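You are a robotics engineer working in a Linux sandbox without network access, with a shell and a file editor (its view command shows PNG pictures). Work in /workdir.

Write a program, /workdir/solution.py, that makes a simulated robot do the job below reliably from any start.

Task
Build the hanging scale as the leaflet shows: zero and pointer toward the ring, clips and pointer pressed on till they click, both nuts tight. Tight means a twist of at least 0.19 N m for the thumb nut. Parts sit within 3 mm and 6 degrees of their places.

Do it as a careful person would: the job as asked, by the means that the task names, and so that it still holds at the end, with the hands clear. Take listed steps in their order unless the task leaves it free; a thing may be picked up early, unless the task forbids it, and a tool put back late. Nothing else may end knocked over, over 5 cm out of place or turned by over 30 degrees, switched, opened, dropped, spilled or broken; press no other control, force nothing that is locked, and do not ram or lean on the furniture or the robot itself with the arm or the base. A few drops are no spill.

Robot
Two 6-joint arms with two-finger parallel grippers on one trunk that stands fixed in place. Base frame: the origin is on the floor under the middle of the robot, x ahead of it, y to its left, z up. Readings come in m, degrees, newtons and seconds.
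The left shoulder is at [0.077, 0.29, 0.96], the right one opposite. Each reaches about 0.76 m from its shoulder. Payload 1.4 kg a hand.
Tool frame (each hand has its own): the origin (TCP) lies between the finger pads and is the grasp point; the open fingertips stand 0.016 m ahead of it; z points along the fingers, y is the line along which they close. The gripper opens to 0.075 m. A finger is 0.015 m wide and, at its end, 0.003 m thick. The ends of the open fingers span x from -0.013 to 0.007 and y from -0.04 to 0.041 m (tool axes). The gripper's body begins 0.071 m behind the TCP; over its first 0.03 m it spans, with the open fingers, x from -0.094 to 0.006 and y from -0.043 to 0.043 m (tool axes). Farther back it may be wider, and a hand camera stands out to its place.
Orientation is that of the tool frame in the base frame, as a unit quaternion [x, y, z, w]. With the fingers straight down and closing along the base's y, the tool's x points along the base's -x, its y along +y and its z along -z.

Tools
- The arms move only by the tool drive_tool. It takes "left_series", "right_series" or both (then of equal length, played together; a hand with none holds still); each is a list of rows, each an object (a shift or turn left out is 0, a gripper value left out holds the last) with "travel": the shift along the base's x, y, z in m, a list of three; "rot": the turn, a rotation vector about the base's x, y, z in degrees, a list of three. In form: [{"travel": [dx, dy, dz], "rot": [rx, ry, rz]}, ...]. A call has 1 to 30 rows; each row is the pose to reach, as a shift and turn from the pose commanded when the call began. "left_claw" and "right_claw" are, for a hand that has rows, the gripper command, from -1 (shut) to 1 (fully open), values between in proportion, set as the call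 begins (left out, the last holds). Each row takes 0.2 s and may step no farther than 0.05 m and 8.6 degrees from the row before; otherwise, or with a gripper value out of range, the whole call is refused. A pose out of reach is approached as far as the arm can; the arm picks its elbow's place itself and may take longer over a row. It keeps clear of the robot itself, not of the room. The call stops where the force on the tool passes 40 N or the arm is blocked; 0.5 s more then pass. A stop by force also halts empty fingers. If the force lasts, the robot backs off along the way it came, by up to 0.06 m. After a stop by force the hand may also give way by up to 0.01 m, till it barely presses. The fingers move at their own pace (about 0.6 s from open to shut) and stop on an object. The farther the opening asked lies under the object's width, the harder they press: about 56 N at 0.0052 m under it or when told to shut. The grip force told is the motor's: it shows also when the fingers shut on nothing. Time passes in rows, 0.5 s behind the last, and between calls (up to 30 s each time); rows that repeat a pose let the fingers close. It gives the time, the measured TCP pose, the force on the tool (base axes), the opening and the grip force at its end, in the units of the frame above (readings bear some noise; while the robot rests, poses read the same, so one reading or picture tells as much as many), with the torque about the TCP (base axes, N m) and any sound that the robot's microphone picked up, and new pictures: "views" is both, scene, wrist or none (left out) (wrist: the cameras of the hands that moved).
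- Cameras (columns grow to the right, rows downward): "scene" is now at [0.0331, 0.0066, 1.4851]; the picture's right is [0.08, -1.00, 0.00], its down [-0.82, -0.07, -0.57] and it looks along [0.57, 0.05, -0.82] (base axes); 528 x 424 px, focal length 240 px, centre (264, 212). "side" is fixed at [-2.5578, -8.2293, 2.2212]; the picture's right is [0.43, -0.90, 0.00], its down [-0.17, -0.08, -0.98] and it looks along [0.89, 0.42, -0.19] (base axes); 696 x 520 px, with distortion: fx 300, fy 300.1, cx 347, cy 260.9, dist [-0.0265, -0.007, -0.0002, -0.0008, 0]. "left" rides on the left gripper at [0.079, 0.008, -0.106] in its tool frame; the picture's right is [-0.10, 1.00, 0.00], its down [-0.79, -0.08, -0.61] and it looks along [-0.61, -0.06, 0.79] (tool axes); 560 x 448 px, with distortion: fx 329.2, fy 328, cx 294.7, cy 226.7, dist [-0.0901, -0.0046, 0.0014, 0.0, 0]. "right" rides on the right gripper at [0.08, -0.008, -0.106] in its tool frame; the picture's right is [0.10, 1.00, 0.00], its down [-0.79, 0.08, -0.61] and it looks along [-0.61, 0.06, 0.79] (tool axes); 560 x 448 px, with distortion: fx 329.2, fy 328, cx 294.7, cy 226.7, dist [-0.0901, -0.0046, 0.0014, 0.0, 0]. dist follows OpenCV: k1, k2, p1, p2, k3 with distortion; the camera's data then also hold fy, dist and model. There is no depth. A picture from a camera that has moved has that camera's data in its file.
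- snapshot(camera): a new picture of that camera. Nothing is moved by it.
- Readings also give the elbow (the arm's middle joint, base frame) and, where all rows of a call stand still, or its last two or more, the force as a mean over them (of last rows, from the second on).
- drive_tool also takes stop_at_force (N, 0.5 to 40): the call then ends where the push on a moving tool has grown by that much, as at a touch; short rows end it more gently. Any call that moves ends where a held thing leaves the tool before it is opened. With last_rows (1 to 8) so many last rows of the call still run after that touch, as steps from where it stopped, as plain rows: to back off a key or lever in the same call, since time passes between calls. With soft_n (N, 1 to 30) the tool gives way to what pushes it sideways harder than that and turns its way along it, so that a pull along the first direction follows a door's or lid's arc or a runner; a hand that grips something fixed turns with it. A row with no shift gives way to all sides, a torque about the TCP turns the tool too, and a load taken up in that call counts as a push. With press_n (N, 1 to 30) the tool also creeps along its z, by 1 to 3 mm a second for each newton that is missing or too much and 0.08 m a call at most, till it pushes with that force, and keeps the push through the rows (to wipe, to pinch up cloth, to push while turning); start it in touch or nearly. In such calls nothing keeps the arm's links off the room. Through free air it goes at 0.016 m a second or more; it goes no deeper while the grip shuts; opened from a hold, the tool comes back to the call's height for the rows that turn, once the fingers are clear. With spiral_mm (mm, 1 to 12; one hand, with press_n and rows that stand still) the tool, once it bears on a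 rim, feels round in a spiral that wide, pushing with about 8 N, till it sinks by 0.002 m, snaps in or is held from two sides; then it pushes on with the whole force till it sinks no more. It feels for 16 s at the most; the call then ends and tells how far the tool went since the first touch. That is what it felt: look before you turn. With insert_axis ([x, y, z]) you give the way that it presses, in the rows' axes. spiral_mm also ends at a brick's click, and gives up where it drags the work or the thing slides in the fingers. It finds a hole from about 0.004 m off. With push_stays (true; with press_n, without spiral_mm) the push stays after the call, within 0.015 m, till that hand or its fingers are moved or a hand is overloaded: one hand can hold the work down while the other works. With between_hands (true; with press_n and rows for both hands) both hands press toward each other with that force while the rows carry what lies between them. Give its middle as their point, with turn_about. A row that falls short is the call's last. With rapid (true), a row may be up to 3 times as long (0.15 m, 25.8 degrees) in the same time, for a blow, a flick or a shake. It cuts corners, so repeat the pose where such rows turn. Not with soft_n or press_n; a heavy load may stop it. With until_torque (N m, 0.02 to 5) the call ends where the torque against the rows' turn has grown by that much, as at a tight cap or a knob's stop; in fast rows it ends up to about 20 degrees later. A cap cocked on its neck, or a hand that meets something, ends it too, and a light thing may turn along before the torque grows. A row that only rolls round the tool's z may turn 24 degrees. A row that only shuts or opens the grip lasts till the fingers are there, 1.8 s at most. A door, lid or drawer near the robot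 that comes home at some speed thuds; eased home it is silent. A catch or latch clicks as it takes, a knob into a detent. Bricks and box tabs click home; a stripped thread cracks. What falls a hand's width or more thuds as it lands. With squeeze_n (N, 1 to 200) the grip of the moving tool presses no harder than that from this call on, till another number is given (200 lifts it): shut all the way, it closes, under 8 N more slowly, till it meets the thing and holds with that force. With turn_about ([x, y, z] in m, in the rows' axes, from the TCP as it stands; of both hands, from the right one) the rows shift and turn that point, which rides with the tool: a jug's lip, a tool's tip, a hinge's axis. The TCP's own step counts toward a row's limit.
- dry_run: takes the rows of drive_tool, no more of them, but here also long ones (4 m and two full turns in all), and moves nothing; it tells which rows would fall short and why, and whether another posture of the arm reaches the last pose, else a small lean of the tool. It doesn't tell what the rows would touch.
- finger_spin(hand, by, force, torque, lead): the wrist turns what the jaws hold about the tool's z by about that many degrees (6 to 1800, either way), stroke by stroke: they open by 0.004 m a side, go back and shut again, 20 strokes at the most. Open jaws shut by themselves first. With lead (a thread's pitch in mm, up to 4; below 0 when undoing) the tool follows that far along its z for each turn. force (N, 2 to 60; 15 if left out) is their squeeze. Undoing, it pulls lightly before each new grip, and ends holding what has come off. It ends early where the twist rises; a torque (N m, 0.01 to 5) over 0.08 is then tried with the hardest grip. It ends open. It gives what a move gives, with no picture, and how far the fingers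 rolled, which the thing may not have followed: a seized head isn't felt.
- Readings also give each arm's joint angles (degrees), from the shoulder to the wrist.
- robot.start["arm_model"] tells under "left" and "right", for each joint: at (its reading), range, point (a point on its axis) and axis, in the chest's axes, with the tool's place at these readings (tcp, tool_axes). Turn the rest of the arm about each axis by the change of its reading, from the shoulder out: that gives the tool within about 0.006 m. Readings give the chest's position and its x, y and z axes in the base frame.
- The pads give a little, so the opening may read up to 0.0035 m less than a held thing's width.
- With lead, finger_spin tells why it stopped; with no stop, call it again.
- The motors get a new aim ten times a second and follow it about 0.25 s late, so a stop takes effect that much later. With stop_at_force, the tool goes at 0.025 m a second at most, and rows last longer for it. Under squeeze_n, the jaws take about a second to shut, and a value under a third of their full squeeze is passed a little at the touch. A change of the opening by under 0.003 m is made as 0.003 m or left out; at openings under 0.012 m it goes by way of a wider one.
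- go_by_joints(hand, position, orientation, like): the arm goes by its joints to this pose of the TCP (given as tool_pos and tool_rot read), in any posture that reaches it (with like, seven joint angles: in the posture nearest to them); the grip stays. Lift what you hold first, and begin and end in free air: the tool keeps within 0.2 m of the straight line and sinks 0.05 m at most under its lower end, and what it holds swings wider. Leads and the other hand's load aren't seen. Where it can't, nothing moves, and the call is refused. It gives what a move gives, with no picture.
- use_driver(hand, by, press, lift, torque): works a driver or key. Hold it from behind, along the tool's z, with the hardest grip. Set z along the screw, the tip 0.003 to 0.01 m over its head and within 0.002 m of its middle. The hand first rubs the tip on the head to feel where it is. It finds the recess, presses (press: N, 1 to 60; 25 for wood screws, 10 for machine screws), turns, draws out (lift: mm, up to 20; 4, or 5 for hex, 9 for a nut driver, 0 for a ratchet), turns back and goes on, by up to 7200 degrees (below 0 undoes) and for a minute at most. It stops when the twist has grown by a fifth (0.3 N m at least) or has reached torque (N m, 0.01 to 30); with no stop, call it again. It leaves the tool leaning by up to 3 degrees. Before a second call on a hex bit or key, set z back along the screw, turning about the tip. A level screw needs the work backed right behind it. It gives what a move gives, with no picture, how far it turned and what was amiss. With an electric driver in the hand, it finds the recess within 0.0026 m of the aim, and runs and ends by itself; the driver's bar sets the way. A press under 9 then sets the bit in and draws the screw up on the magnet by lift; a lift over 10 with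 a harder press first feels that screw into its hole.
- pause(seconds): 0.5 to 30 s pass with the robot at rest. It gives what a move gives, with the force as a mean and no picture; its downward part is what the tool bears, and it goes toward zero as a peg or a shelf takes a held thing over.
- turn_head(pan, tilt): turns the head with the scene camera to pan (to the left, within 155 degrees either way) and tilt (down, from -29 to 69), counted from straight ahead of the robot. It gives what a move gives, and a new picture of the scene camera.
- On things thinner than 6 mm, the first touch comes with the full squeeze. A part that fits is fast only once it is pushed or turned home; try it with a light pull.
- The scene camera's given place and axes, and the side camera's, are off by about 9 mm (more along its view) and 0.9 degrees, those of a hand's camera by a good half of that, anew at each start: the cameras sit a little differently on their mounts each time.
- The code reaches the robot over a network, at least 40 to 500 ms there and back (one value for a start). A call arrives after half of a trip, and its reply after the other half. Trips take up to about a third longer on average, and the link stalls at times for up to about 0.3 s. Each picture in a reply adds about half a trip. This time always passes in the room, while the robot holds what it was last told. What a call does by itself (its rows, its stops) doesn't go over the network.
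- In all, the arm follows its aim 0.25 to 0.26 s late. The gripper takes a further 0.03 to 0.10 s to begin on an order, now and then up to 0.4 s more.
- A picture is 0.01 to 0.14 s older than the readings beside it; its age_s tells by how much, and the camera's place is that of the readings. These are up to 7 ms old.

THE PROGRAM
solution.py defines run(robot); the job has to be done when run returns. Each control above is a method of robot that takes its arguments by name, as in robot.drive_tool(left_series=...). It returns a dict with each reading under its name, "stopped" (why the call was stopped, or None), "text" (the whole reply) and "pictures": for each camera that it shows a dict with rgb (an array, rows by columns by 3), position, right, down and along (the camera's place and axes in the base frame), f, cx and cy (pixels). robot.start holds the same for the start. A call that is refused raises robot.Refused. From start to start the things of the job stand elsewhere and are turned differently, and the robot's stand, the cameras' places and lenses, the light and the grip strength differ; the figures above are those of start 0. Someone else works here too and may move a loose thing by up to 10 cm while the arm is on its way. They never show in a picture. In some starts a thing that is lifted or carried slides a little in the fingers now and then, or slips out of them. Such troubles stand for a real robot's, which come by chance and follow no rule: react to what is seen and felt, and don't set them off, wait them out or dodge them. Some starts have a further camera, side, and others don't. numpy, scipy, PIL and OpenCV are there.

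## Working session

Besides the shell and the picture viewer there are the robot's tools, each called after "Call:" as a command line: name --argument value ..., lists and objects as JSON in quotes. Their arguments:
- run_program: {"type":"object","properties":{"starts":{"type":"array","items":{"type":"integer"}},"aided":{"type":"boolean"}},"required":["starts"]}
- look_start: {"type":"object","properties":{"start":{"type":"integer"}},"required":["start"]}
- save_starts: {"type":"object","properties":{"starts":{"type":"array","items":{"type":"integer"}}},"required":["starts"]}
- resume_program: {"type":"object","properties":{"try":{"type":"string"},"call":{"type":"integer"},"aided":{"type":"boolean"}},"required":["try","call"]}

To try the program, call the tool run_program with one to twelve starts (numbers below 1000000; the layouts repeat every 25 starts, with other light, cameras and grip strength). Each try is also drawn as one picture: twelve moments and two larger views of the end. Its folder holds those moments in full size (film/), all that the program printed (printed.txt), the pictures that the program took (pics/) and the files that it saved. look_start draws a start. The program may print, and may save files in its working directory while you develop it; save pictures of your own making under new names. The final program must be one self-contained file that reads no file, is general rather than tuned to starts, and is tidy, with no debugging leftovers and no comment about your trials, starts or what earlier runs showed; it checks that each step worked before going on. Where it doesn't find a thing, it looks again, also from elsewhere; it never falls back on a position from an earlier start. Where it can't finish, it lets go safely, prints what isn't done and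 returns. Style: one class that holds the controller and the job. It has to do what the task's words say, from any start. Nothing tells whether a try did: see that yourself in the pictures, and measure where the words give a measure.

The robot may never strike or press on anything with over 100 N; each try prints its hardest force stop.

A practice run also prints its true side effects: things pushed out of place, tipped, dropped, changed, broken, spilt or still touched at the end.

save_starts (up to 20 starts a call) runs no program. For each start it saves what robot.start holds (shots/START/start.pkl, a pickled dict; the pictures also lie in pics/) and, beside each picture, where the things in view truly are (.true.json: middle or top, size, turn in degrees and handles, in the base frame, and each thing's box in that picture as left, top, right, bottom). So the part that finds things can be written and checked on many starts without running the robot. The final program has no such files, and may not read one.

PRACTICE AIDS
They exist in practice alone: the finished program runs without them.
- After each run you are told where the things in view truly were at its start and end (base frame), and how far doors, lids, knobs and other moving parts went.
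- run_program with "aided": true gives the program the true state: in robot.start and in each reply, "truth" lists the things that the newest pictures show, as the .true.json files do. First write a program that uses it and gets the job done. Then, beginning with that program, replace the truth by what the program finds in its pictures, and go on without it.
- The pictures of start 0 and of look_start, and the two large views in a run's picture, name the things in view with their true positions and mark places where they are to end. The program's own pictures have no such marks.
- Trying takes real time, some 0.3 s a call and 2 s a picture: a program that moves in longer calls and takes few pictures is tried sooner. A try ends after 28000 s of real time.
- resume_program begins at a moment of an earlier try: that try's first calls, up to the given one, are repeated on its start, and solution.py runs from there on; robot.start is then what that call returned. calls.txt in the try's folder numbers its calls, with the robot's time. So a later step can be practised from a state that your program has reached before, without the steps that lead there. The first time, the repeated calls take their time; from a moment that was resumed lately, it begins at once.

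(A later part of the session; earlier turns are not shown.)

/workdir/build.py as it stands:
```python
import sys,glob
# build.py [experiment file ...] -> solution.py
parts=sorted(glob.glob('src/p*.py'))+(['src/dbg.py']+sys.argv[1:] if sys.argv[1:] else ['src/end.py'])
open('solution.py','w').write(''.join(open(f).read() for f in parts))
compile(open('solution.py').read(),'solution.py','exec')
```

```bash
cd /workdir && wc -l src/* build.py off.py && cat src/p1.py
```

```text
   40 src/dbg.py
  370 src/p1.py
  173 src/p2.py
  124 src/p3.py
  275 src/p4.py
  225 src/p5.py
  149 src/p6.py
    5 build.py
   85 off.py
 1446 total
"""Builds the hanging scale: finds the parts with the hand cameras, then fits them in the leaflet's order."""
import cv2
import numpy as np
from scipy.optimize import least_squares
from scipy.spatial import ConvexHull
from scipy.spatial.transform import Rotation as Rot

MM, DEG = 1e-3, np.pi / 180
HANDS = ('left', 'right')


# ---------------------------------------------------------------- poses

def frame(pos=(0, 0, 0), rot=np.eye(3)):
    pos, rot = np.asarray(pos, float), np.asarray(rot, float)
    T = np.zeros(np.broadcast_shapes(pos.shape[:-1], rot.shape[:-2]) + (4, 4))
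    T[..., :3, :3], T[..., :3, 3], T[..., 3, 3] = rot, pos, 1
    return T


def turn(axis, degrees):
    """Poses that are turned about one axis."""
    return frame(rot=Rot.from_rotvec(np.multiply.outer(np.radians(degrees), np.eye(3)['xyz'.index(axis)])).as_matrix())


def inv(T):
    R = np.swapaxes(T[..., :3, :3], -1, -2)
    return frame(-(R @ T[..., :3, 3:])[..., 0], R)


def carry(T, points):
    return np.asarray(points) @ T[:3, :3].T + T[:3, 3]


def raised(T, height):
    return frame((0, 0, height)) @ T


def twist(x):
    return frame(x[..., :3], Rot.from_rotvec(x[..., 3:]).as_matrix())


def untwist(T):
    return np.concatenate([T[..., :3, 3], Rot.from_matrix(T[..., :3, :3]).as_rotvec()], -1)


def gap(A, B):
    """The shift and the turn, along the base's axes, that take pose A to pose B."""
    return untwist(frame(B[..., :3, 3] - A[..., :3, 3], B[..., :3, :3] @ np.swapaxes(A[..., :3, :3], -1, -2)))


def length(v):
    return np.linalg.norm(v, axis=-1)


def unit(v):
    return v / np.maximum(length(v), 1e-12)[..., None]


def heading(T):
    return np.degrees(np.arctan2(T[1, 0] - T[0, 1], T[0, 0] + T[1, 1]))


def doubt(T, shift, rise, lean, spin):
    """The covariance, in a body's own axes, of errors (mm and degrees) sideways, upward, in tilt and in heading."""
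    R = np.kron(np.eye(2), T[:3, :3])
    return R.T @ np.diag(np.square([shift * MM, shift * MM, rise * MM, lean * DEG, lean * DEG, spin * DEG])) @ R


# ---------------------------------------------------------------- solids

COLOURS = {'blue': (45, 95, 160), 'steel': (120, 118, 118), 'black': (42, 42, 46), 'void': (8, 8, 8), 'brass': (175, 130, 30),
           'zinc': (205, 205, 210), 'paper': (225, 215, 205), 'red': (200, 25, 25), 'wood': (120, 75, 40),
           'bench': (75, 125, 90), 'hand': (45, 43, 43), 'glass': (105, 120, 105)}
MATERIALS = list(COLOURS)
ALBEDO = np.array(list(COLOURS.values()), float)


def hull(corners, material, drawn=True):
    """A convex solid from its corners (mm). One that isn't drawn only hides what lies behind it."""
    v = np.array(corners, float) * MM
    planes = ConvexHull(v).equations
    planes = planes[np.sort(np.unique(planes.round(6) + 0.0, axis=0, return_index=True)[1])]
    on = np.abs(v @ planes[:, :3].T + planes[:, 3]) < 1e-7
    lines = [(v[i], v[j]) for i in range(len(v)) for j in range(i) if drawn and (on[i] & on[j]).sum() >= 2]
    return dict(planes=planes, lines=lines, material=MATERIALS.index(material), blocks=[v],
                centre=v.mean(0), reach=length(v - v.mean(0)).max())


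def prism(outline, z0, z1, material, drawn=True):
    return hull([(x, y, z) for z in (z0, z1) for x, y in outline], material, drawn)


def box(x0, x1, y0, y1, z0, z1, material, drawn=True):
    return prism([(x0, y0), (x1, y0), (x1, y1), (x0, y1)], z0, z1, material, drawn)


def tube(x, y, z0, z1, radius, material, bore=0.0, arc=None, lying=False):
    """A cylinder or tube along z (mm). Lying: along y, with y for its height. arc limits it to a range of degrees."""
    R = np.array([[1., 0, 0], [0, 0, 1], [0, -1, 0]]) if lying else np.eye(3)
    centre = np.array((x, (z0 + z1) / 2, y) if lying else (x, y, (z0 + z1) / 2)) * MM
    half, radius, bore = abs(z1 - z0) / 2 * MM, radius * MM, bore * MM
    a = np.radians(np.linspace(*(arc or (0, 360)), 33 if radius > 0.02 else 13))
    rims = np.array([np.c_[r * np.cos(a), r * np.sin(a), 0 * a + z] for r in (radius, bore) for z in (-half, half)])
    rims = rims @ R.T + centre
    blocks = [rims[:, i:i + 2].reshape(-1, 3) for i in range(len(a) - 1)] if bore else [rims[:2].reshape(-1, 3)]
    return dict(R=R, centre=centre, half=half, radius=radius, bore=bore, material=MATERIALS.index(material),
                arc=None if arc is None else np.radians(arc), reach=np.hypot(half, radius), blocks=blocks)


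def hole(x, y, z, radius):
    """The dark mouth of a bore."""
    return tube(x, y, z - 0.02, z + 0.02, radius, 'void')


def moved(solids, T):
    out = []
    for s in solids:
        s = dict(s, centre=carry(T, s['centre']), blocks=[carry(T, b) for b in s['blocks']])
        if 'planes' in s:
            s.update(planes=s['planes'] @ inv(T), lines=[carry(T, ends) for ends in s['lines']])
        else:
            s.update(R=T[:3, :3] @ s['R'])
        out.append(s)
    return out


def corners(solids):
    return np.vstack([b for s in solids for b in s['blocks']])


def hit_solid(s, eye, rays):
    """Distance to a solid along each ray from the eye (inf: none), and the normal there."""
    with np.errstate(divide='ignore', invalid='ignore'):
        if 'planes' in s:
            N = s['planes'][:, :3]
            rate = rays @ N.T
            t = -(N @ eye + s['planes'][:, 3]) / rate
            enter = np.where(rate < 0, t, -np.inf)
            near, far = enter.max(1), np.where(rate >= 0, t, np.inf).min(1)
            return np.where((near < far) & (near > 0), near, np.inf), N[enter.argmax(1)]
        o, d = (eye - s['centre']) @ s['R'], rays @ s['R']
        a, b = d[:, 0] ** 2 + d[:, 1] ** 2, d[:, :2] @ o[:2]
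        best, normal = np.full(len(d), np.inf), np.zeros_like(d)
        cap = np.sign(o[2])
        for radius, side in ((s['radius'], 1), (s['bore'], -1), (None, 0)):
            if radius == 0:
                continue
            if side:
                t = (-b - side * np.sqrt(b * b - a * (o[:2] @ o[:2] - radius ** 2))) / a
                p = o + t[:, None] * d
                ok, n = np.abs(p[:, 2]) <= s['half'], p * (side / radius, side / radius, 0)
            else:
                t = (cap * s['half'] - o[2]) / d[:, 2]
                p = o + t[:, None] * d
                r = np.hypot(p[:, 0], p[:, 1])
                ok, n = (r <= s['radius']) & (r >= s['bore']), np.broadcast_to((0, 0, cap), d.shape)
            ok &= (t > 0) & (t < best)
            if s['arc'] is not None:
                ok &= (np.arctan2(p[:, 1], p[:, 0]) - s['arc'][0]) % (2 * np.pi) <= s['arc'][1] - s['arc'][0]
            best[ok], normal[ok] = t[ok], n[ok]
        return best, normal @ s['R'].T


def cast(scene, rays):
    """What rays from the camera meet in a scene of (solids, pose in the camera): distance, normal, material, body."""
    dist, normal = np.full(len(rays), np.inf), np.zeros_like(rays)
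    material, body = np.full(len(rays), MATERIALS.index('bench')), np.full(len(rays), -1)
    for k, (solids, T) in enumerate(scene):
        eye, local = -T[:3, 3] @ T[:3, :3], rays @ T[:3, :3]
        to, reach = np.array([s['centre'] for s in solids]) - eye, np.array([s['reach'] for s in solids])
        close = (to @ local.T) ** 2 > ((to * to).sum(1) - reach ** 2 - 1e-9)[:, None]
        for j in np.flatnonzero(close.any(1)):
            near = np.flatnonzero(close[j])
            t, n = hit_solid(solids[j], eye, local[near])
            first = t < dist[near]
            i = near[first]
            dist[i], normal[i], material[i], body[i] = t[first], n[first] @ T[:3, :3].T, solids[j]['material'], k
    return dist, normal, material, body


def outline(solids, eye, step):
    """Points and directions along every edge and contour of the solids as seen from the eye, hidden or not."""
    points, ways = [], []

    def spaced(span, least):
        n = max(least, int(span / step))
        return (np.arange(n) + 0.5) / n

    def line(a, b):
        u = spaced(length(b - a), 1)
        points.append(a + u[:, None] * (b - a))
        ways.append(np.tile(unit(b - a), (len(u), 1)))

    def spoke(s, a):
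        return np.stack([np.cos(a), np.sin(a), 0 * a], -1) @ s['R'].T

    for s in solids:
        if 'planes' in s:
            for a, b in s['lines']:
                line(a, b)
            continue
        a0, a1 = (0, 2 * np.pi) if s['arc'] is None else s['arc']
        up = s['R'][:, 2] * s['half']
        for r in filter(None, (s['radius'], s['bore'])):
            a = a0 + (a1 - a0) * spaced(r * (a1 - a0), 12)
            for end in (up, -up) if s['half'] > 0.2 * MM else (up,):
                points.append(s['centre'] + end + r * spoke(s, a))
                ways.append(spoke(s, a + np.pi / 2))
        o = (eye - s['centre']) @ s['R']
        spread = np.arccos(min(1.0, s['radius'] / max(np.hypot(o[0], o[1]), 1e-9)))
        uprights = [(s['radius'], np.arctan2(o[1], o[0]) + k * spread) for k in (1, -1)]
        if s['arc'] is not None:
            uprights += [(r, a) for r in (s['radius'], s['bore']) for a in (a0, a1)]
        for r, a in uprights if s['half'] > 0.5 * MM else ():
            foot = s['centre'] + r * spoke(s, np.float64(a))
            line(foot - up, foot + up)
    return np.vstack(points), np.vstack(ways)


# ---------------------------------------------------------------- fitting solids to the edges in a picture

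HUE_FIRST = np.float32(2.0 * np.eye(3) - 1.3 / 3)  # a change of hue counts for more than a shadow


def make_view(picture):
    K = np.array([[picture['f'], 0, picture['cx']], [0, picture.get('fy', picture['f']), picture['cy']], [0, 0, 1.]])
    axes = Rot.from_matrix(np.array([picture['right'], picture['down'], picture['along']]).T).as_matrix()
    return dict(K=K, dist=np.array(picture.get('dist', np.zeros(5)), float), rgb=np.ascontiguousarray(picture['rgb']),
                read=frame(picture['position'], axes))


def per_picture(work):
    """Keeps what is worked out from a view's picture, for the latest picture only."""
    kept = [None, None]

    def result(view):
        if kept[0] is not view['rgb']:
            kept[:] = view['rgb'], work(view)
        return kept[1]
    return result


@per_picture
def tones(view):
    gain = np.float32(100.0 / max(np.percentile(view['rgb'].max(2), 70), 20))
    return np.log(cv2.GaussianBlur(np.float32(view['rgb']), (0, 0), 0.7) * gain + 25) @ HUE_FIRST


@per_picture
def slopes(view):
    soft = cv2.GaussianBlur(tones(view), (0, 0), 1.0)
    return [cv2.copyMakeBorder(cv2.Sobel(soft, cv2.CV_32F, *d, scale=0.125), *[64] * 4, cv2.BORDER_CONSTANT) for d in ((1, 0), (0, 1))]


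def project(view, p):
    """Pixels of points in the camera's frame."""
    k1, k2, p1, p2, k3 = view['dist']
    z = np.maximum(p[..., 2], 1e-3)
    x, y = p[..., 0] / z, p[..., 1] / z
    r = np.minimum(x * x + y * y, 2.0)
    g = 1 + r * (k1 + r * (k2 + r * k3))
    K = view['K']
    return np.stack([K[0, 0] * (x * g + 2 * p1 * x * y + p2 * (r + 2 * x * x)) + K[0, 2],
                     K[1, 1] * (y * g + p1 * (r + 2 * y * y) + 2 * p2 * x * y) + K[1, 2]], -1)


def rays_at(view, pixels):
    pixels, stop = np.array(pixels, float).reshape(-1, 1, 2), (cv2.TERM_CRITERIA_COUNT, 12, 0)
    xy = cv2.undistortPointsIter(pixels, view['K'], view['dist'], None, None, stop)[:, 0]
    return unit(np.c_[xy, np.ones(len(xy))])


def inside(view, p, border=4):
    uv, size = project(view, p), np.array(view['rgb'].shape[1::-1])
    return (p[..., 2] > 0.02) & (uv > border).all(-1) & (uv < size - 1 - border).all(-1)


def sample(image, pixels):
    grid = pixels.astype(np.float32)
    return cv2.remap(image, grid[..., 0], grid[..., 1], cv2.INTER_LINEAR, borderMode=cv2.BORDER_REPLICATE)


def edges(view, solids, T, others, spacing=3.0):
    """The edges of a body that should show in a view, with the change of colour to be expected across each."""
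    P, W = outline(solids, inv(T)[:3, 3], spacing * length(T[:3, 3]) / view['K'][0, 0])
    scene, p = [(solids, T)] + list(others), carry(T, P)
    keep = np.flatnonzero(inside(view, p))
    keep = keep[cast(scene, unit(p[keep]))[0] > length(p[keep]) - 0.5 * MM]
    if len(keep) < 10:
        return None
    uv = project(view, p[keep])
    across = unit(project(view, carry(T, P[keep] + 1e-4 * W[keep])) - uv)[:, ::-1] * (1, -1)
    _, normal, material, body = cast(scene, rays_at(view, np.vstack([uv - 1.2 * across, uv + 1.2 * across])))
    shade = np.where(body < 0, 1.0, 0.62 + 0.38 * np.maximum(normal @ view['read'][2, :3], -0.3))
    tone = (np.log(ALBEDO[material] * shade[:, None] * 0.8 + 25) @ HUE_FIRST).reshape(2, -1, 3)
    size = length(tone[1] - tone[0])
    good = (size > 0.15) & (body.reshape(2, -1) == 0).any(0)
    if good.sum() < 10:
        return None
    return dict(P=P[keep[good]], W=W[keep[good]], change=unit(tone[1] - tone[0])[good], size=size[good], across=across[good])


def find_edges(view, e, T, reach):
    """Where each expected edge lies in the picture: its normal, its offset along that (px), and its strength."""
    uv = project(view, carry(T, e['P']))
    across = unit(project(view, carry(T, e['P'] + 1e-4 * e['W'])) - uv)[:, ::-1] * (1, -1)
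    s = np.arange(-reach - 1, reach + 1.01, 0.5)
    line, along = uv[:, None] + s[None, :, None] * across[:, None], across[:, None, ::-1] * (1, -1)
    profile = np.einsum('nsc,nc->ns', sum(sample(tones(view), line + k * along) for k in (-1, 0, 1)) / 3, e['change'])
    slope, s = profile[:, 2:] - profile[:, :-2], s[1:-1]
    mid = slope[:, 1:-1]
    peak = (mid >= slope[:, :-2]) & (mid > slope[:, 2:]) & (mid > 0.012)
    merit = peak * np.minimum(mid, 0.25 * e['size'][:, None]) * np.exp(-0.5 * (s[1:-1] / (0.7 * reach)) ** 2)
    i, n = merit.argmax(1) + 1, np.arange(len(uv))
    a, b, c = slope[n, i - 1], slope[n, i], slope[n, i + 1]
    offset = s[i] + 0.25 * np.clip((a - c) / np.minimum(a - 2 * b + c, -1e-9), -1, 1)
    return across, offset, np.where(merit.max(1) > 0, b, 0)


def pose_rates(view, P, T, across):
    """How far each edge point moves along its normal (px) for a shift and a turn of the body in its own axes."""
    p = carry(T, P)
    uv = project(view, p)
    g = np.stack([((project(view, p + 1e-5 * T[:3, k]) - uv) * across).sum(1) / 1e-5 for k in range(3)], 1)
    return np.hstack([g, np.cross(P, g)])


def slide(view, e, T, reach):
    """Shifts a body in the picture, by up to reach px, to where its edges show best. Gives the pose and its merit."""
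    uv = project(view, carry(T, e['P']))
    pick = slice(None, None, max(1, len(uv) // 200))
    (gx, gy), n = slopes(view), 2 * reach + 1
    total, most = np.zeros((n, n), np.float32), 0.04 + 0.05 * e['size'][pick]
    first = np.rint(uv[pick]).astype(int) + 64 - reach
    for (u, v), (nx, ny), change, cap in zip(first, e['across'][pick], e['change'][pick], most):
        total += np.clip(gx[v:v + n, u:u + n] @ np.float32(nx * change) + gy[v:v + n, u:u + n] @ np.float32(ny * change), -0.03, cap)
    dv, du = np.array(np.unravel_index(total.argmax(), total.shape)) - reach
    a, b = rays_at(view, [uv.mean(0), uv.mean(0) + (du, dv)])
    return frame(rot=Rot.from_rotvec(np.cross(a, b)).as_matrix()) @ T, total.max() / most.sum()


def fit(view, solids, T0, spread, others=(), reaches=(5, 3, 2), search=0, start=None, spacing=3.0):
    """The pose of a body in the camera's frame from its edges, given a guess T0 with the covariance spread.

    share is the part of the expected edges that was found in place."""
    prior, T = np.linalg.inv(spread), T0 if start is None else start
    lost = dict(T=T0, share=0.0, count=0, cov=spread)
    if search:
        e = edges(view, solids, T, others, spacing)
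        if e is None:
            return lost
        T = slide(view, e, T, search)[0]
    for reach in reaches:
        e = edges(view, solids, T, others, spacing)
        if e is None:
            return lost
        for _ in range(2):
            across, offset, strength = find_edges(view, e, T, reach)
            J = pose_rates(view, e['P'], T, across)
            x, off = np.zeros(6), untwist(inv(T0) @ T)
            for _ in range(4):
                miss = offset - J @ x
                w = np.minimum(strength / 0.08, 1) / (1 + (miss / (0.25 * reach)) ** 2) ** 2 / (0.4 * reach) ** 2
                H = J.T @ (w[:, None] * J) + prior
                x = np.linalg.solve(H, J.T @ (w * offset) - prior @ off)
            T = T @ twist(x)
    good = (strength > 0.025) & (np.abs(miss) < 1.0)
    return dict(T=T, share=np.average(good, weights=np.minimum(e['size'], 0.8)), count=int(good.sum()), cov=np.linalg.inv(H))
```

```bash
cd /workdir && cat src/p2.py src/p3.py
```

```text
# ---------------------------------------------------------------- the parts (mm; z up from their foot, y to the ring)

def crossbar():
    return [box(-41, 41, -5, 5, 0, 6, 'steel'), box(-9, 9, -9, 9, 0, 6.5, 'steel'), hole(0, 0, 6.5, 3.2),
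            tube(-34, 0, 6, 15.5, 2, 'steel'), tube(34, 0, 6, 15.5, 2, 'steel')]


def both_sides(make):
    return make(-1) + make(1)


SHAPES = {
    'case': [tube(0, 0, 0, 5.2, 85.3, 'blue'), tube(0, 0, 5.2, 24.3, 2.1, 'steel'),
             tube(0, 0, 5.2, 46.9, 85.3, 'blue', 81.7, (-84.5, 85.4)), tube(0, 0, 5.2, 46.9, 85.3, 'blue', 81.7, (94.6, 264.5)),
             tube(0, 52.1, 5.2, 17.3, 2.5, 'steel'), tube(0, -48, 5.2, 17.3, 2.5, 'steel')] + both_sides(lambda k: [
                 box(k * 84, k * 118, -12.3, 12.3, 40.7, 46.3, 'blue'), tube(k * 106, 0, 46.3, 65.5, 2.9, 'steel'),
                 tube(k * 57.9, 0, 5.2, 23, 5.7, 'steel'), tube(k * 57.9, 0, 23, 35.5, 2.9, 'steel'),
                 tube(k * 53.9, 53.9, 5.2, 42.9, 3.3, 'blue'), tube(k * 53.9, -53.9, 5.2, 42.9, 3.3, 'blue')]),
    'hook bar': crossbar() + [box(-4, 4, -52, 0, 0, 6, 'steel'), box(9.2, 16, 0, 69, 0, 6, 'steel'),
                              tube(0, -74, 1.2, 4.4, 17.4, 'steel', 11.7, (-135, 90))],
    'hanger': crossbar() + [box(-4, 4, 0, 51, 0, 6, 'steel'), tube(0, 68.1, 1, 6, 18.8, 'steel', 12)],
    'spring': [tube(0, 6.5, -33.7, 33.7, 6.55, 'black', lying=True)] + both_sides(
        lambda k: [tube(0, k * 50, 6.3, 6.5, 6.1, 'black', 4)]),
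    'pinion': [tube(0, 0, 0, 10, 7.5, 'brass'), tube(0, 0, 10, 52.8, 5.7, 'brass'), tube(0, 0, 52.8, 60, 2.8, 'brass')],
    'bridge': [box(-68, 68, -10, 10, 0, 5.5, 'zinc'), hole(0, 0, 5.5, 6.26), hole(-57.9, 0, 5.5, 3.1), hole(57.9, 0, 5.5, 3.1)],
    'clip': [tube(0, 0, 0, 11.2, 7.6, 'black'), hole(0, 0, 0, 3)],
    'dial': [tube(0, 0, 0, 2, 80.5, 'paper'), tube(0, 0, 1.98, 2.02, 78, 'red', 75.3), tube(0, 0, 2, 10.4, 13.5, 'black', 6.8),
             prism([(0, 61.5), (6.2, 76), (-6.2, 76)], 1.98, 2.02, 'red')],
    'pointer': [tube(0, 0, 0, 11.3, 7.8, 'red'), prism([(-3.6, 6), (3.6, 6), (0.8, 67), (-0.8, 67)], 0, 1.7, 'red'),
                prism([(-3.7, -6), (3.7, -6), (6.1, -24.9), (-6.1, -24.9)], 0, 1.7, 'red')],
    'cover': [tube(0, 0, 0, 26.4, 86.3, 'blue', 78), tube(0, 0, 26.4, 30, 83.3, 'blue', 76.8), tube(0, 0, 27.4, 27.5, 76.8, 'glass')]
    + both_sides(lambda k: [box(k * 84, k * 119, -12.2, 12.2, 0, 9.6, 'blue'), hole(k * 106, 0, 9.6, 3.35)]),
    'nut': [tube(0, 0, 0, 21, 5.7, 'brass'), tube(0, 0, 21, 33, 12.7, 'brass'), hole(0, 0, 0, 3.3)],
    'cradle': [box(-128, 128, -78, 78, 0, 18, 'wood')] + both_sides(lambda k: [
        tube(k * x, j * y, 18, z, 6, 'wood') for j in (-1, 1) for x, y, z in ((65, 65, 41), (101, 19, 62))]),
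    'board': [box(-130, 130, -55, 55, 0, 8, 'wood'), box(-4, 4, 8, 48, 8, 17, 'wood'), box(-89, -81, 8, 48, 8, 17, 'wood'),
              tube(50, -27, 8, 18, 2, 'steel'), tube(105, -27, 8, 18, 2, 'steel')],
}
POINTS = {kind: corners(solids) for kind, solids in SHAPES.items()}
MIDDLE = {kind: (p.min(0) + p.max(0)) / 2 for kind, p in POINTS.items()}
KIT = {'board': 1, 'pinion': 1, 'cover': 1, 'dial': 1, 'hook bar': 1, 'hanger': 1, 'bridge': 1, 'spring': 2, 'pointer': 1,
       'nut': 2, 'clip': 2}
CRADLE = 18 * MM
ROUND = ('pinion', 'clip', 'nut')
TWO_WAYS = ('spring', 'bridge', 'cover')

# Where each part sits in the case.
SEATS = {kind: [frame(np.array(p) * MM) for p in places] for kind, places in {
    'hook bar': [(0, -48, 5.2)], 'hanger': [(0, 52.1, 5.2)], 'spring': [(-34, 2, 5.5), (34, 2, 5.5)],
    'pinion': [(0, 0, 5.2)], 'bridge': [(0, 0, 23)], 'clip': [(-57.9, 0, 29), (57.9, 0, 29)], 'dial': [(0, 0, 43)],
    'pointer': [(0, 0, 57)], 'cover': [(0, 0, 46.9)], 'nut': [(-106, 0, 56.5), (106, 0, 56.5)]}.items()}

ORDER = [(kind, i) for kind, seats in SEATS.items() for i in range(len(seats))]

# Where each part can be pinched: x, y, z, heading of the closing line, width, reach of the tips past that point, cost.
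BAR = [(x, 0, 3.5, 90, 10, 2.5, abs(x) / 20) for x in (-22, -18, 18, 24)]
PINCHES = {
    'case': [(83.5 * np.cos(a * DEG), 83.5 * np.sin(a * DEG), 37, a, 3.7, 12, 0)
             for q in range(0, 360, 90) for a in (q + 22, q + 29, q + 62, q + 72)],
    'hook bar': BAR + [(12.4, y, 3.5, 0, 7.5, 2.5, np.hypot(y, 12) / 20) for y in (18, 26, 40, 58)]
    + [(0, -y, 3.5, 0, 8, 2.5, y / 20) for y in (18, 23, 45)],
    'hanger': BAR + [(0, y, 3.5, 0, 8, 2.5, y / 20) for y in (18, 42)] + [(0, 68, 3.5, a, 37.5, 2.5, 3.5) for a in (-45, 0, 45)],
    'spring': [(0, y, 6.5, 0, 13, 4.5, abs(y) / 20) for y in (-22, 0, 22)],
    'pinion': [(0, 0, 42, 0, 11.4, 9, 0)],
    'bridge': [(x, 0, 3.2, 90, 20, 2.2, abs(x) / 25) for x in (-50, -20, 0, 20, 50)],
    'clip': [(0, 0, 6, 0, 15.2, 4, 0), (0, 0, 6.5, 0, 15.2, 2.5, 0.5)],
    'dial': [(0, 0, 6.8, a, 27, 3.3, 0) for a in range(0, 180, 15)],
    'pointer': [(0, 0, 6.8, a, 15.6, 3.6, abs(a) / 90) for a in range(-90, 90, 15)],
    'cover': [(x, 0, 5, 90, 24.4, 4, 0) for x in (-111, -104, 104, 111)],
    'nut': [(0, 0, 27, 0, 25.4, 6, 0)],
}
# Where else a fingertip can press on a part to draw it nearer.
HANDLES = {kind: [(r * np.cos(a), r * np.sin(a), 0) for a in np.radians(np.arange(0, 360, 20))] for kind, r in (('dial', 62), ('cover', 64))}


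def middle(kind, T):
    return carry(T, MIDDLE[kind])


def flesh(solids):
    """Points that fill solids, some 7 mm apart."""
    p = np.vstack([(b + u * (b[:, None] - b)).reshape(-1, 3) for s in solids for b in s['blocks']
                   for u in np.linspace(0, 0.5, 2 + int(np.ptp(b, axis=0).max() / 0.016))])
    return p[np.unique(np.rint(p / 0.007), axis=0, return_index=True)[1]]


FLESH = {kind: flesh(SHAPES[kind]) for kind in PINCHES}


def footprint(kind, T):
    """Points that cover a part as seen from above."""
    p = carry(T, FLESH[kind])[:, :2]
    return p[np.unique(np.rint(p / 0.007), axis=0, return_index=True)[1]]


def trailed(kind, T, handle, step):
    """The pose of a part after a point of it is drawn along the bench by a short step."""
    p = carry(T, FLESH[kind]) - handle
    angle = -np.cross(p.mean(0), step)[2] / (p[:, :2] ** 2).sum(1).mean()
    return frame(handle + step) @ turn('z', np.degrees(angle)) @ frame(-handle) @ T


def alike(kind, T):
    """The poses of a part that can't be told from T. A round part on its side has its x axis level."""
    if kind in TWO_WAYS:
        return T @ turn('z', [0, 180])
    if kind not in ROUND:
        return T[None]
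    if abs(T[2, 2]) > 0.94:
        return T @ turn('z', np.arange(0, 360, 15))
    return T @ turn('z', np.degrees(np.arctan2(-T[2, 0], T[2, 1])) + np.array([0, 180]))



def rests(kind, step):
    """The ways a part can lie on a level top, with its middle over the origin; headings go by so many degrees."""
    turns = turn('z', np.arange(0, 180 if kind in TWO_WAYS + ('case', 'board') else 360, step))
    poses = np.array([np.eye(4), turn('x', 180), *turns @ turn('x', 90)]) if kind in ROUND else turns
    poses = poses @ frame(-MIDDLE[kind])
    poses[:, 2, 3] -= (poses[:, 2, :3] @ POINTS[kind].T).min(1) + poses[:, 2, 3]
    return poses


# ---------------------------------------------------------------- finding parts by their colour and outline

HUES = {'bench': (0, 0), 'blue': (-0.19, 0.59), 'grey': (0.33, 0.22), 'wood': (0.68, -0.15), 'brass': (0.72, -0.9), 'red': (1.4, 0.1)}
GREYS = {'black': (-9, 0.1), 'steel': (-9, 0.9), 'zinc': (0.1, 9), 'paper': (0.2, 9)}  # brightness beside the bench's


def coloured(view, material):
    """The pixels of a view that may be of a material. Colours are judged against the green of the bench."""
    if 'hue' not in view:
        L = np.log(cv2.GaussianBlur(view['rgb'].astype(np.float32), (0, 0), 0.8) + 6)
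        green = L[(L[..., 1] - L[..., 0] > 0.17) & (L[..., 1] - L[..., 2] > 0.03)]
        L -= np.median(green, 0) if len(green) > 2000 else np.median(L) + np.array([0.1, 0.45, 0.25])
        chroma, light = L[..., ::2] - L[..., 1:2], L.mean(2)
        apart = np.array([length(chroma - np.float32(h)) for h in HUES.values()])
        apart[0] = 2 * apart[0] + (light < -0.9)
        view.update(hue=np.uint8(apart.argmin(0)), light=np.int8(30 * light.clip(-4, 4)))
    low, high = 30 * np.array(GREYS.get(material, (-9, 9)))
    return (view['hue'] == list(HUES).index('grey' if material in GREYS else material)) & (view['light'] > low) & (view['light'] < high)


def stencil(view, kind, T):
    """A part's outline, to score a picture by: positive on its main colour, negative just around. Also its corner's pixel."""
    blocks = [(b, 1 + (s['material'] != SHAPES[kind][0]['material'])) for s in SHAPES[kind] for b in s['blocks']]
    uv = project(view, carry(T, POINTS[kind])).clip(-200, 800)
    corner = uv.min(0).astype(int) - 8
    mask, outlines = np.zeros((uv.max(0) - corner).astype(int)[::-1] + 9, np.uint8), np.int32(np.rint((uv - corner) * 8))
    for (block, value), end in zip(blocks, np.cumsum([len(b) for b, _ in blocks])):
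        cv2.fillConvexPoly(mask, cv2.convexHull(outlines[end - len(block):end]), value, shift=3)
    main, around = mask == 1, (cv2.dilate(mask, disc(6)) > 0) & (cv2.dilate(mask, disc(1)) == 0)
    return np.float32(main / max(main.sum(), 1) - around / around.sum()) / 2, corner


def match(view, signs, kind, T, reach):
    """How well a part's outline matches the signs (+1: its colour, -1: another) within reach px; and the pixel of its middle."""
    weights, corner = stencil(view, kind, T)
    size = np.array(weights.shape[::-1]) + 2 * reach
    window = cv2.warpAffine(signs, np.c_[np.eye(2), reach - corner], tuple(size), flags=cv2.INTER_NEAREST)
    _, score, _, at = cv2.minMaxLoc(cv2.matchTemplate(window, weights, cv2.TM_CCORR))
    return score, project(view, carry(T, MIDDLE[kind])) + at - reach


def find_zero(view, T):
    """A dial's pose with its y axis on the red zero mark; None if that doesn't show."""
    a = np.radians(np.arange(360))
    p = carry(T, np.stack([np.c_[-r * np.sin(a), r * np.cos(a), 0 * a + 0.002] for r in (0.067, 0.069, 0.071)]))
    rgb = np.log(sample(view['rgb'], project(view, p)) + 6.0)
    red = np.where(inside(view, p), 2 * rgb[..., 0] - rgb[..., 1] - rgb[..., 2], 0).min(0)
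    red = sum(np.roll(red, k) for k in range(-2, 3)) / 5
    return T @ turn('z', red.argmax()) if red.max() > max(np.percentile(red, 90), 0) + 0.5 else None

# ---------------------------------------------------------------- the arm and its gripper

SHOULDER, UPPER, FORE, WRIST = 0.02, 0.264, 0.2523, 0.074
WRIST_CENTRE = np.array([-0.0437, 0, -0.1665])
TIP = np.array([0.0013, 0, 0.016])
FINGER = np.array([(16, -4, 2.9), (7.3, -12.9, 4.3), (-9.6, -24.3, 7.2), (-52, -53, 24.6)])  # z, back edge, thickness
DOWN = turn('y', 180)
UP = np.array([0, 0, 1.0])


def arm_angles(root, T):
    """For tool poses: the arm's heading, the pitch of its three links, the wrist's swing and roll; and its stretch."""
    X, Z = T[..., :3, 0], T[..., :3, 2]
    W = T[..., :3, 3] + T[..., :3, :3] @ WRIST_CENTRE - root
    out = unit(W * (1, 1, 0))
    side = np.cross(UP, out)
    pitch = np.arctan2(Z[..., 2], (Z * out).sum(-1))
    cos, sin = np.cos(pitch), np.sin(pitch)
    axis = out * sin[..., None] - UP * cos[..., None]
    roll = np.arctan2((np.cross(axis, X) * Z).sum(-1), (axis * X).sum(-1))
    r, h = np.hypot(W[..., 0], W[..., 1]) - SHOULDER - WRIST * cos, W[..., 2] - WRIST * sin
    stretch, slope = np.hypot(r, h), np.arctan2(h, r)
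    upper = slope + np.arccos(np.clip((stretch ** 2 + UPPER ** 2 - FORE ** 2) / (2 * stretch * UPPER), -1, 1))
    fore = slope - np.arccos(np.clip((stretch ** 2 + FORE ** 2 - UPPER ** 2) / (2 * stretch * FORE), -1, 1))
    swing = np.arcsin(np.clip((Z * side).sum(-1), -1, 1))
    return np.stack([np.arctan2(W[..., 1], W[..., 0]), upper, fore, pitch, swing, roll], -1), stretch


def arm_pose(root, q):
    cos, sin = np.cos(q)[..., None], np.sin(q)[..., None]
    out = cos[..., 0, :] * (1, 0, 0) + sin[..., 0, :] * (0, 1, 0)
    upper, fore, link = [out * cos[..., k, :] + UP * sin[..., k, :] for k in (1, 2, 3)]
    side = np.cross(UP, out)
    Z, axis = link * cos[..., 4, :] + side * sin[..., 4, :], np.cross(side, link)
    X = axis * cos[..., 5, :] + np.cross(Z, axis) * sin[..., 5, :]
    R = np.stack([X, np.cross(Z, X), Z], -1)
    return frame(root + SHOULDER * out + UPPER * upper + FORE * fore + WRIST * link - R @ WRIST_CENTRE, R)


def slant(T, way):
    """The angle between a direction in a tool's frame and straight down."""
    return np.degrees(np.arccos(np.clip(-T[..., 2, :3] @ way, -1, 1)))


def finger_solids(hand, opening):
    half, k = opening / MM / 2, 1 if hand == 'left' else -1
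    solids = both_sides(lambda k: [
        hull([(x, k * (half + y), z) for z, back, thick in FINGER[i:i + 2] for x in (6.6, back) for y in (0.2, thick)], 'hand')
        for i in range(3)] + [box(-70, 7, k * half, k * (half + 25), -64, -52, 'hand', False)])
    return solids + [box(-40, 8, k * (half + 25), k * (half - 38), -75, -62, 'hand', False),
                     box(-60, 3, -45, 45, -100, -72, 'hand', False)]


def crate(x0, x1, y0, y1, z0, z1, step):
    """Points on the faces of a box."""
    axes = [np.linspace(a, b, int(np.ceil(abs(b - a) / step)) + 1) for a, b in ((x0, x1), (y0, y1), (z0, z1))]
    p = np.stack(np.meshgrid(*axes), -1).reshape(-1, 3)
    return p[(p[:, :2] == (x0, y0)).any(1) | (p[:, :2] == (x1, y1)).any(1) | (z0 != z1) & ((p[:, 2] == z0) | (p[:, 2] == z1))]


def gripper_points(opening):
    """Points on the fingers, and with some margin on the gripper's body, its camera and the wrist."""
    half, parts = opening / MM / 2, []
    for z in (16, 12, 7, 1, -5, -11, -18, -25, -33, -42, -52):
        back, thick = [np.interp(-z, -FINGER[:, 0], FINGER[:, k]) for k in (1, 2)]
        parts += [crate(back, 6.7, k * half, k * (half + thick), z, z, 5.5 if z > -20 else 8) for k in (1, -1)]
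    wide = max(47, half + 29)
    camera = carry(frame((79, 0, -106)) @ turn('y', -37.6), crate(-14, 14, -23, 23, 2, -27, 14))
    parts += [crate(-97, 10, -wide, wide, -54, -100, 16), camera, crate(10, 62, -8, 8, -100, -100, 14), crate(-95, 8, -60, 60, -135, -200, 40)]
    return np.vstack(parts) * MM


# ---------------------------------------------------------------- heights over the bench

CELL, MAP_CORNER, MAP_SIZE = 1.5 * MM, np.array([-0.2, -0.95]), (900, 1270)


def disc(radius):
    return cv2.getStructuringElement(cv2.MORPH_ELLIPSE, (2 * radius + 1,) * 2)


def height_map(bodies, floor):
    H = np.full(MAP_SIZE, floor, np.float32)
    for block in sorted((carry(T, b) for solids, T in bodies for s in solids for b in s['blocks']), key=lambda b: b[:, 2].max()):
        outline = cv2.convexHull(np.rint((block[:, :2] - MAP_CORNER)[:, ::-1] / CELL * 8).astype(np.int32))
        cv2.fillConvexPoly(H, outline, float(max(block[:, 2].max(), floor)), shift=3)
    return H


def cells(xy):
    ij = ((xy - MAP_CORNER.astype(xy.dtype)) / xy.dtype.type(CELL) + 0.5).astype(np.int32)
    return np.clip(ij[..., 0], 0, MAP_SIZE[0] - 1), np.clip(ij[..., 1], 0, MAP_SIZE[1] - 1)


def clearance(H, poses, points):
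    """For each pose, the least height of its points over a height map."""
    out, points = np.empty(len(poses)), np.c_[points, np.ones(len(points))].astype(np.float32)
    for i in range(0, len(poses), 500):
        p = points @ np.swapaxes(poses[i:i + 500, :3], 1, 2).astype(np.float32)
        out[i:i + 500] = (p[..., 2] - H[cells(p[..., :2])]).min(1)
    return out


def make_grasps(kind):
    """The tool poses, in a part's frame, that pinch it without touching it elsewhere; with their widths and costs."""
    tumbles = kind in ('clip', 'nut')
    pitches = np.arange(-180, 180, 7.5) if tumbles else np.r_[-37.5:46:7.5, 50]
    place = frame((0.5, 0, 0))
    own = height_map([(SHAPES[kind], place)], 0)
    tools, widths, costs = [], [], []
    for x, y, z, line, width, depth, cost in PINCHES[kind]:
        for way in (-90,) if kind in ROUND else (-90, 90):
            G = frame(np.array((x, y, z)) * MM) @ turn('z', line + way) @ turn('y', -pitches) @ DOWN @ frame(UP * depth * MM - TIP)
            if not tumbles:
                sunk = (z - depth) * MM - (G @ (0.0067, 0, 0.016, 1))[:, 2].clip(max=(G @ (-0.004, 0, 0.016, 1))[:, 2])
                G[:, 2, 3] += np.maximum(sunk, 0) * (z < 10)
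            if kind not in ROUND:
                G = G[clearance(own, place @ G, gripper_points((width + 7) * MM)) > 0.3 * MM]
            tools.append(G)
            widths += [width * MM] * len(G)
            costs += [cost] * len(G)
    return dict(tool=np.vstack(tools), width=np.array(widths), cost=np.array(costs, float))
```

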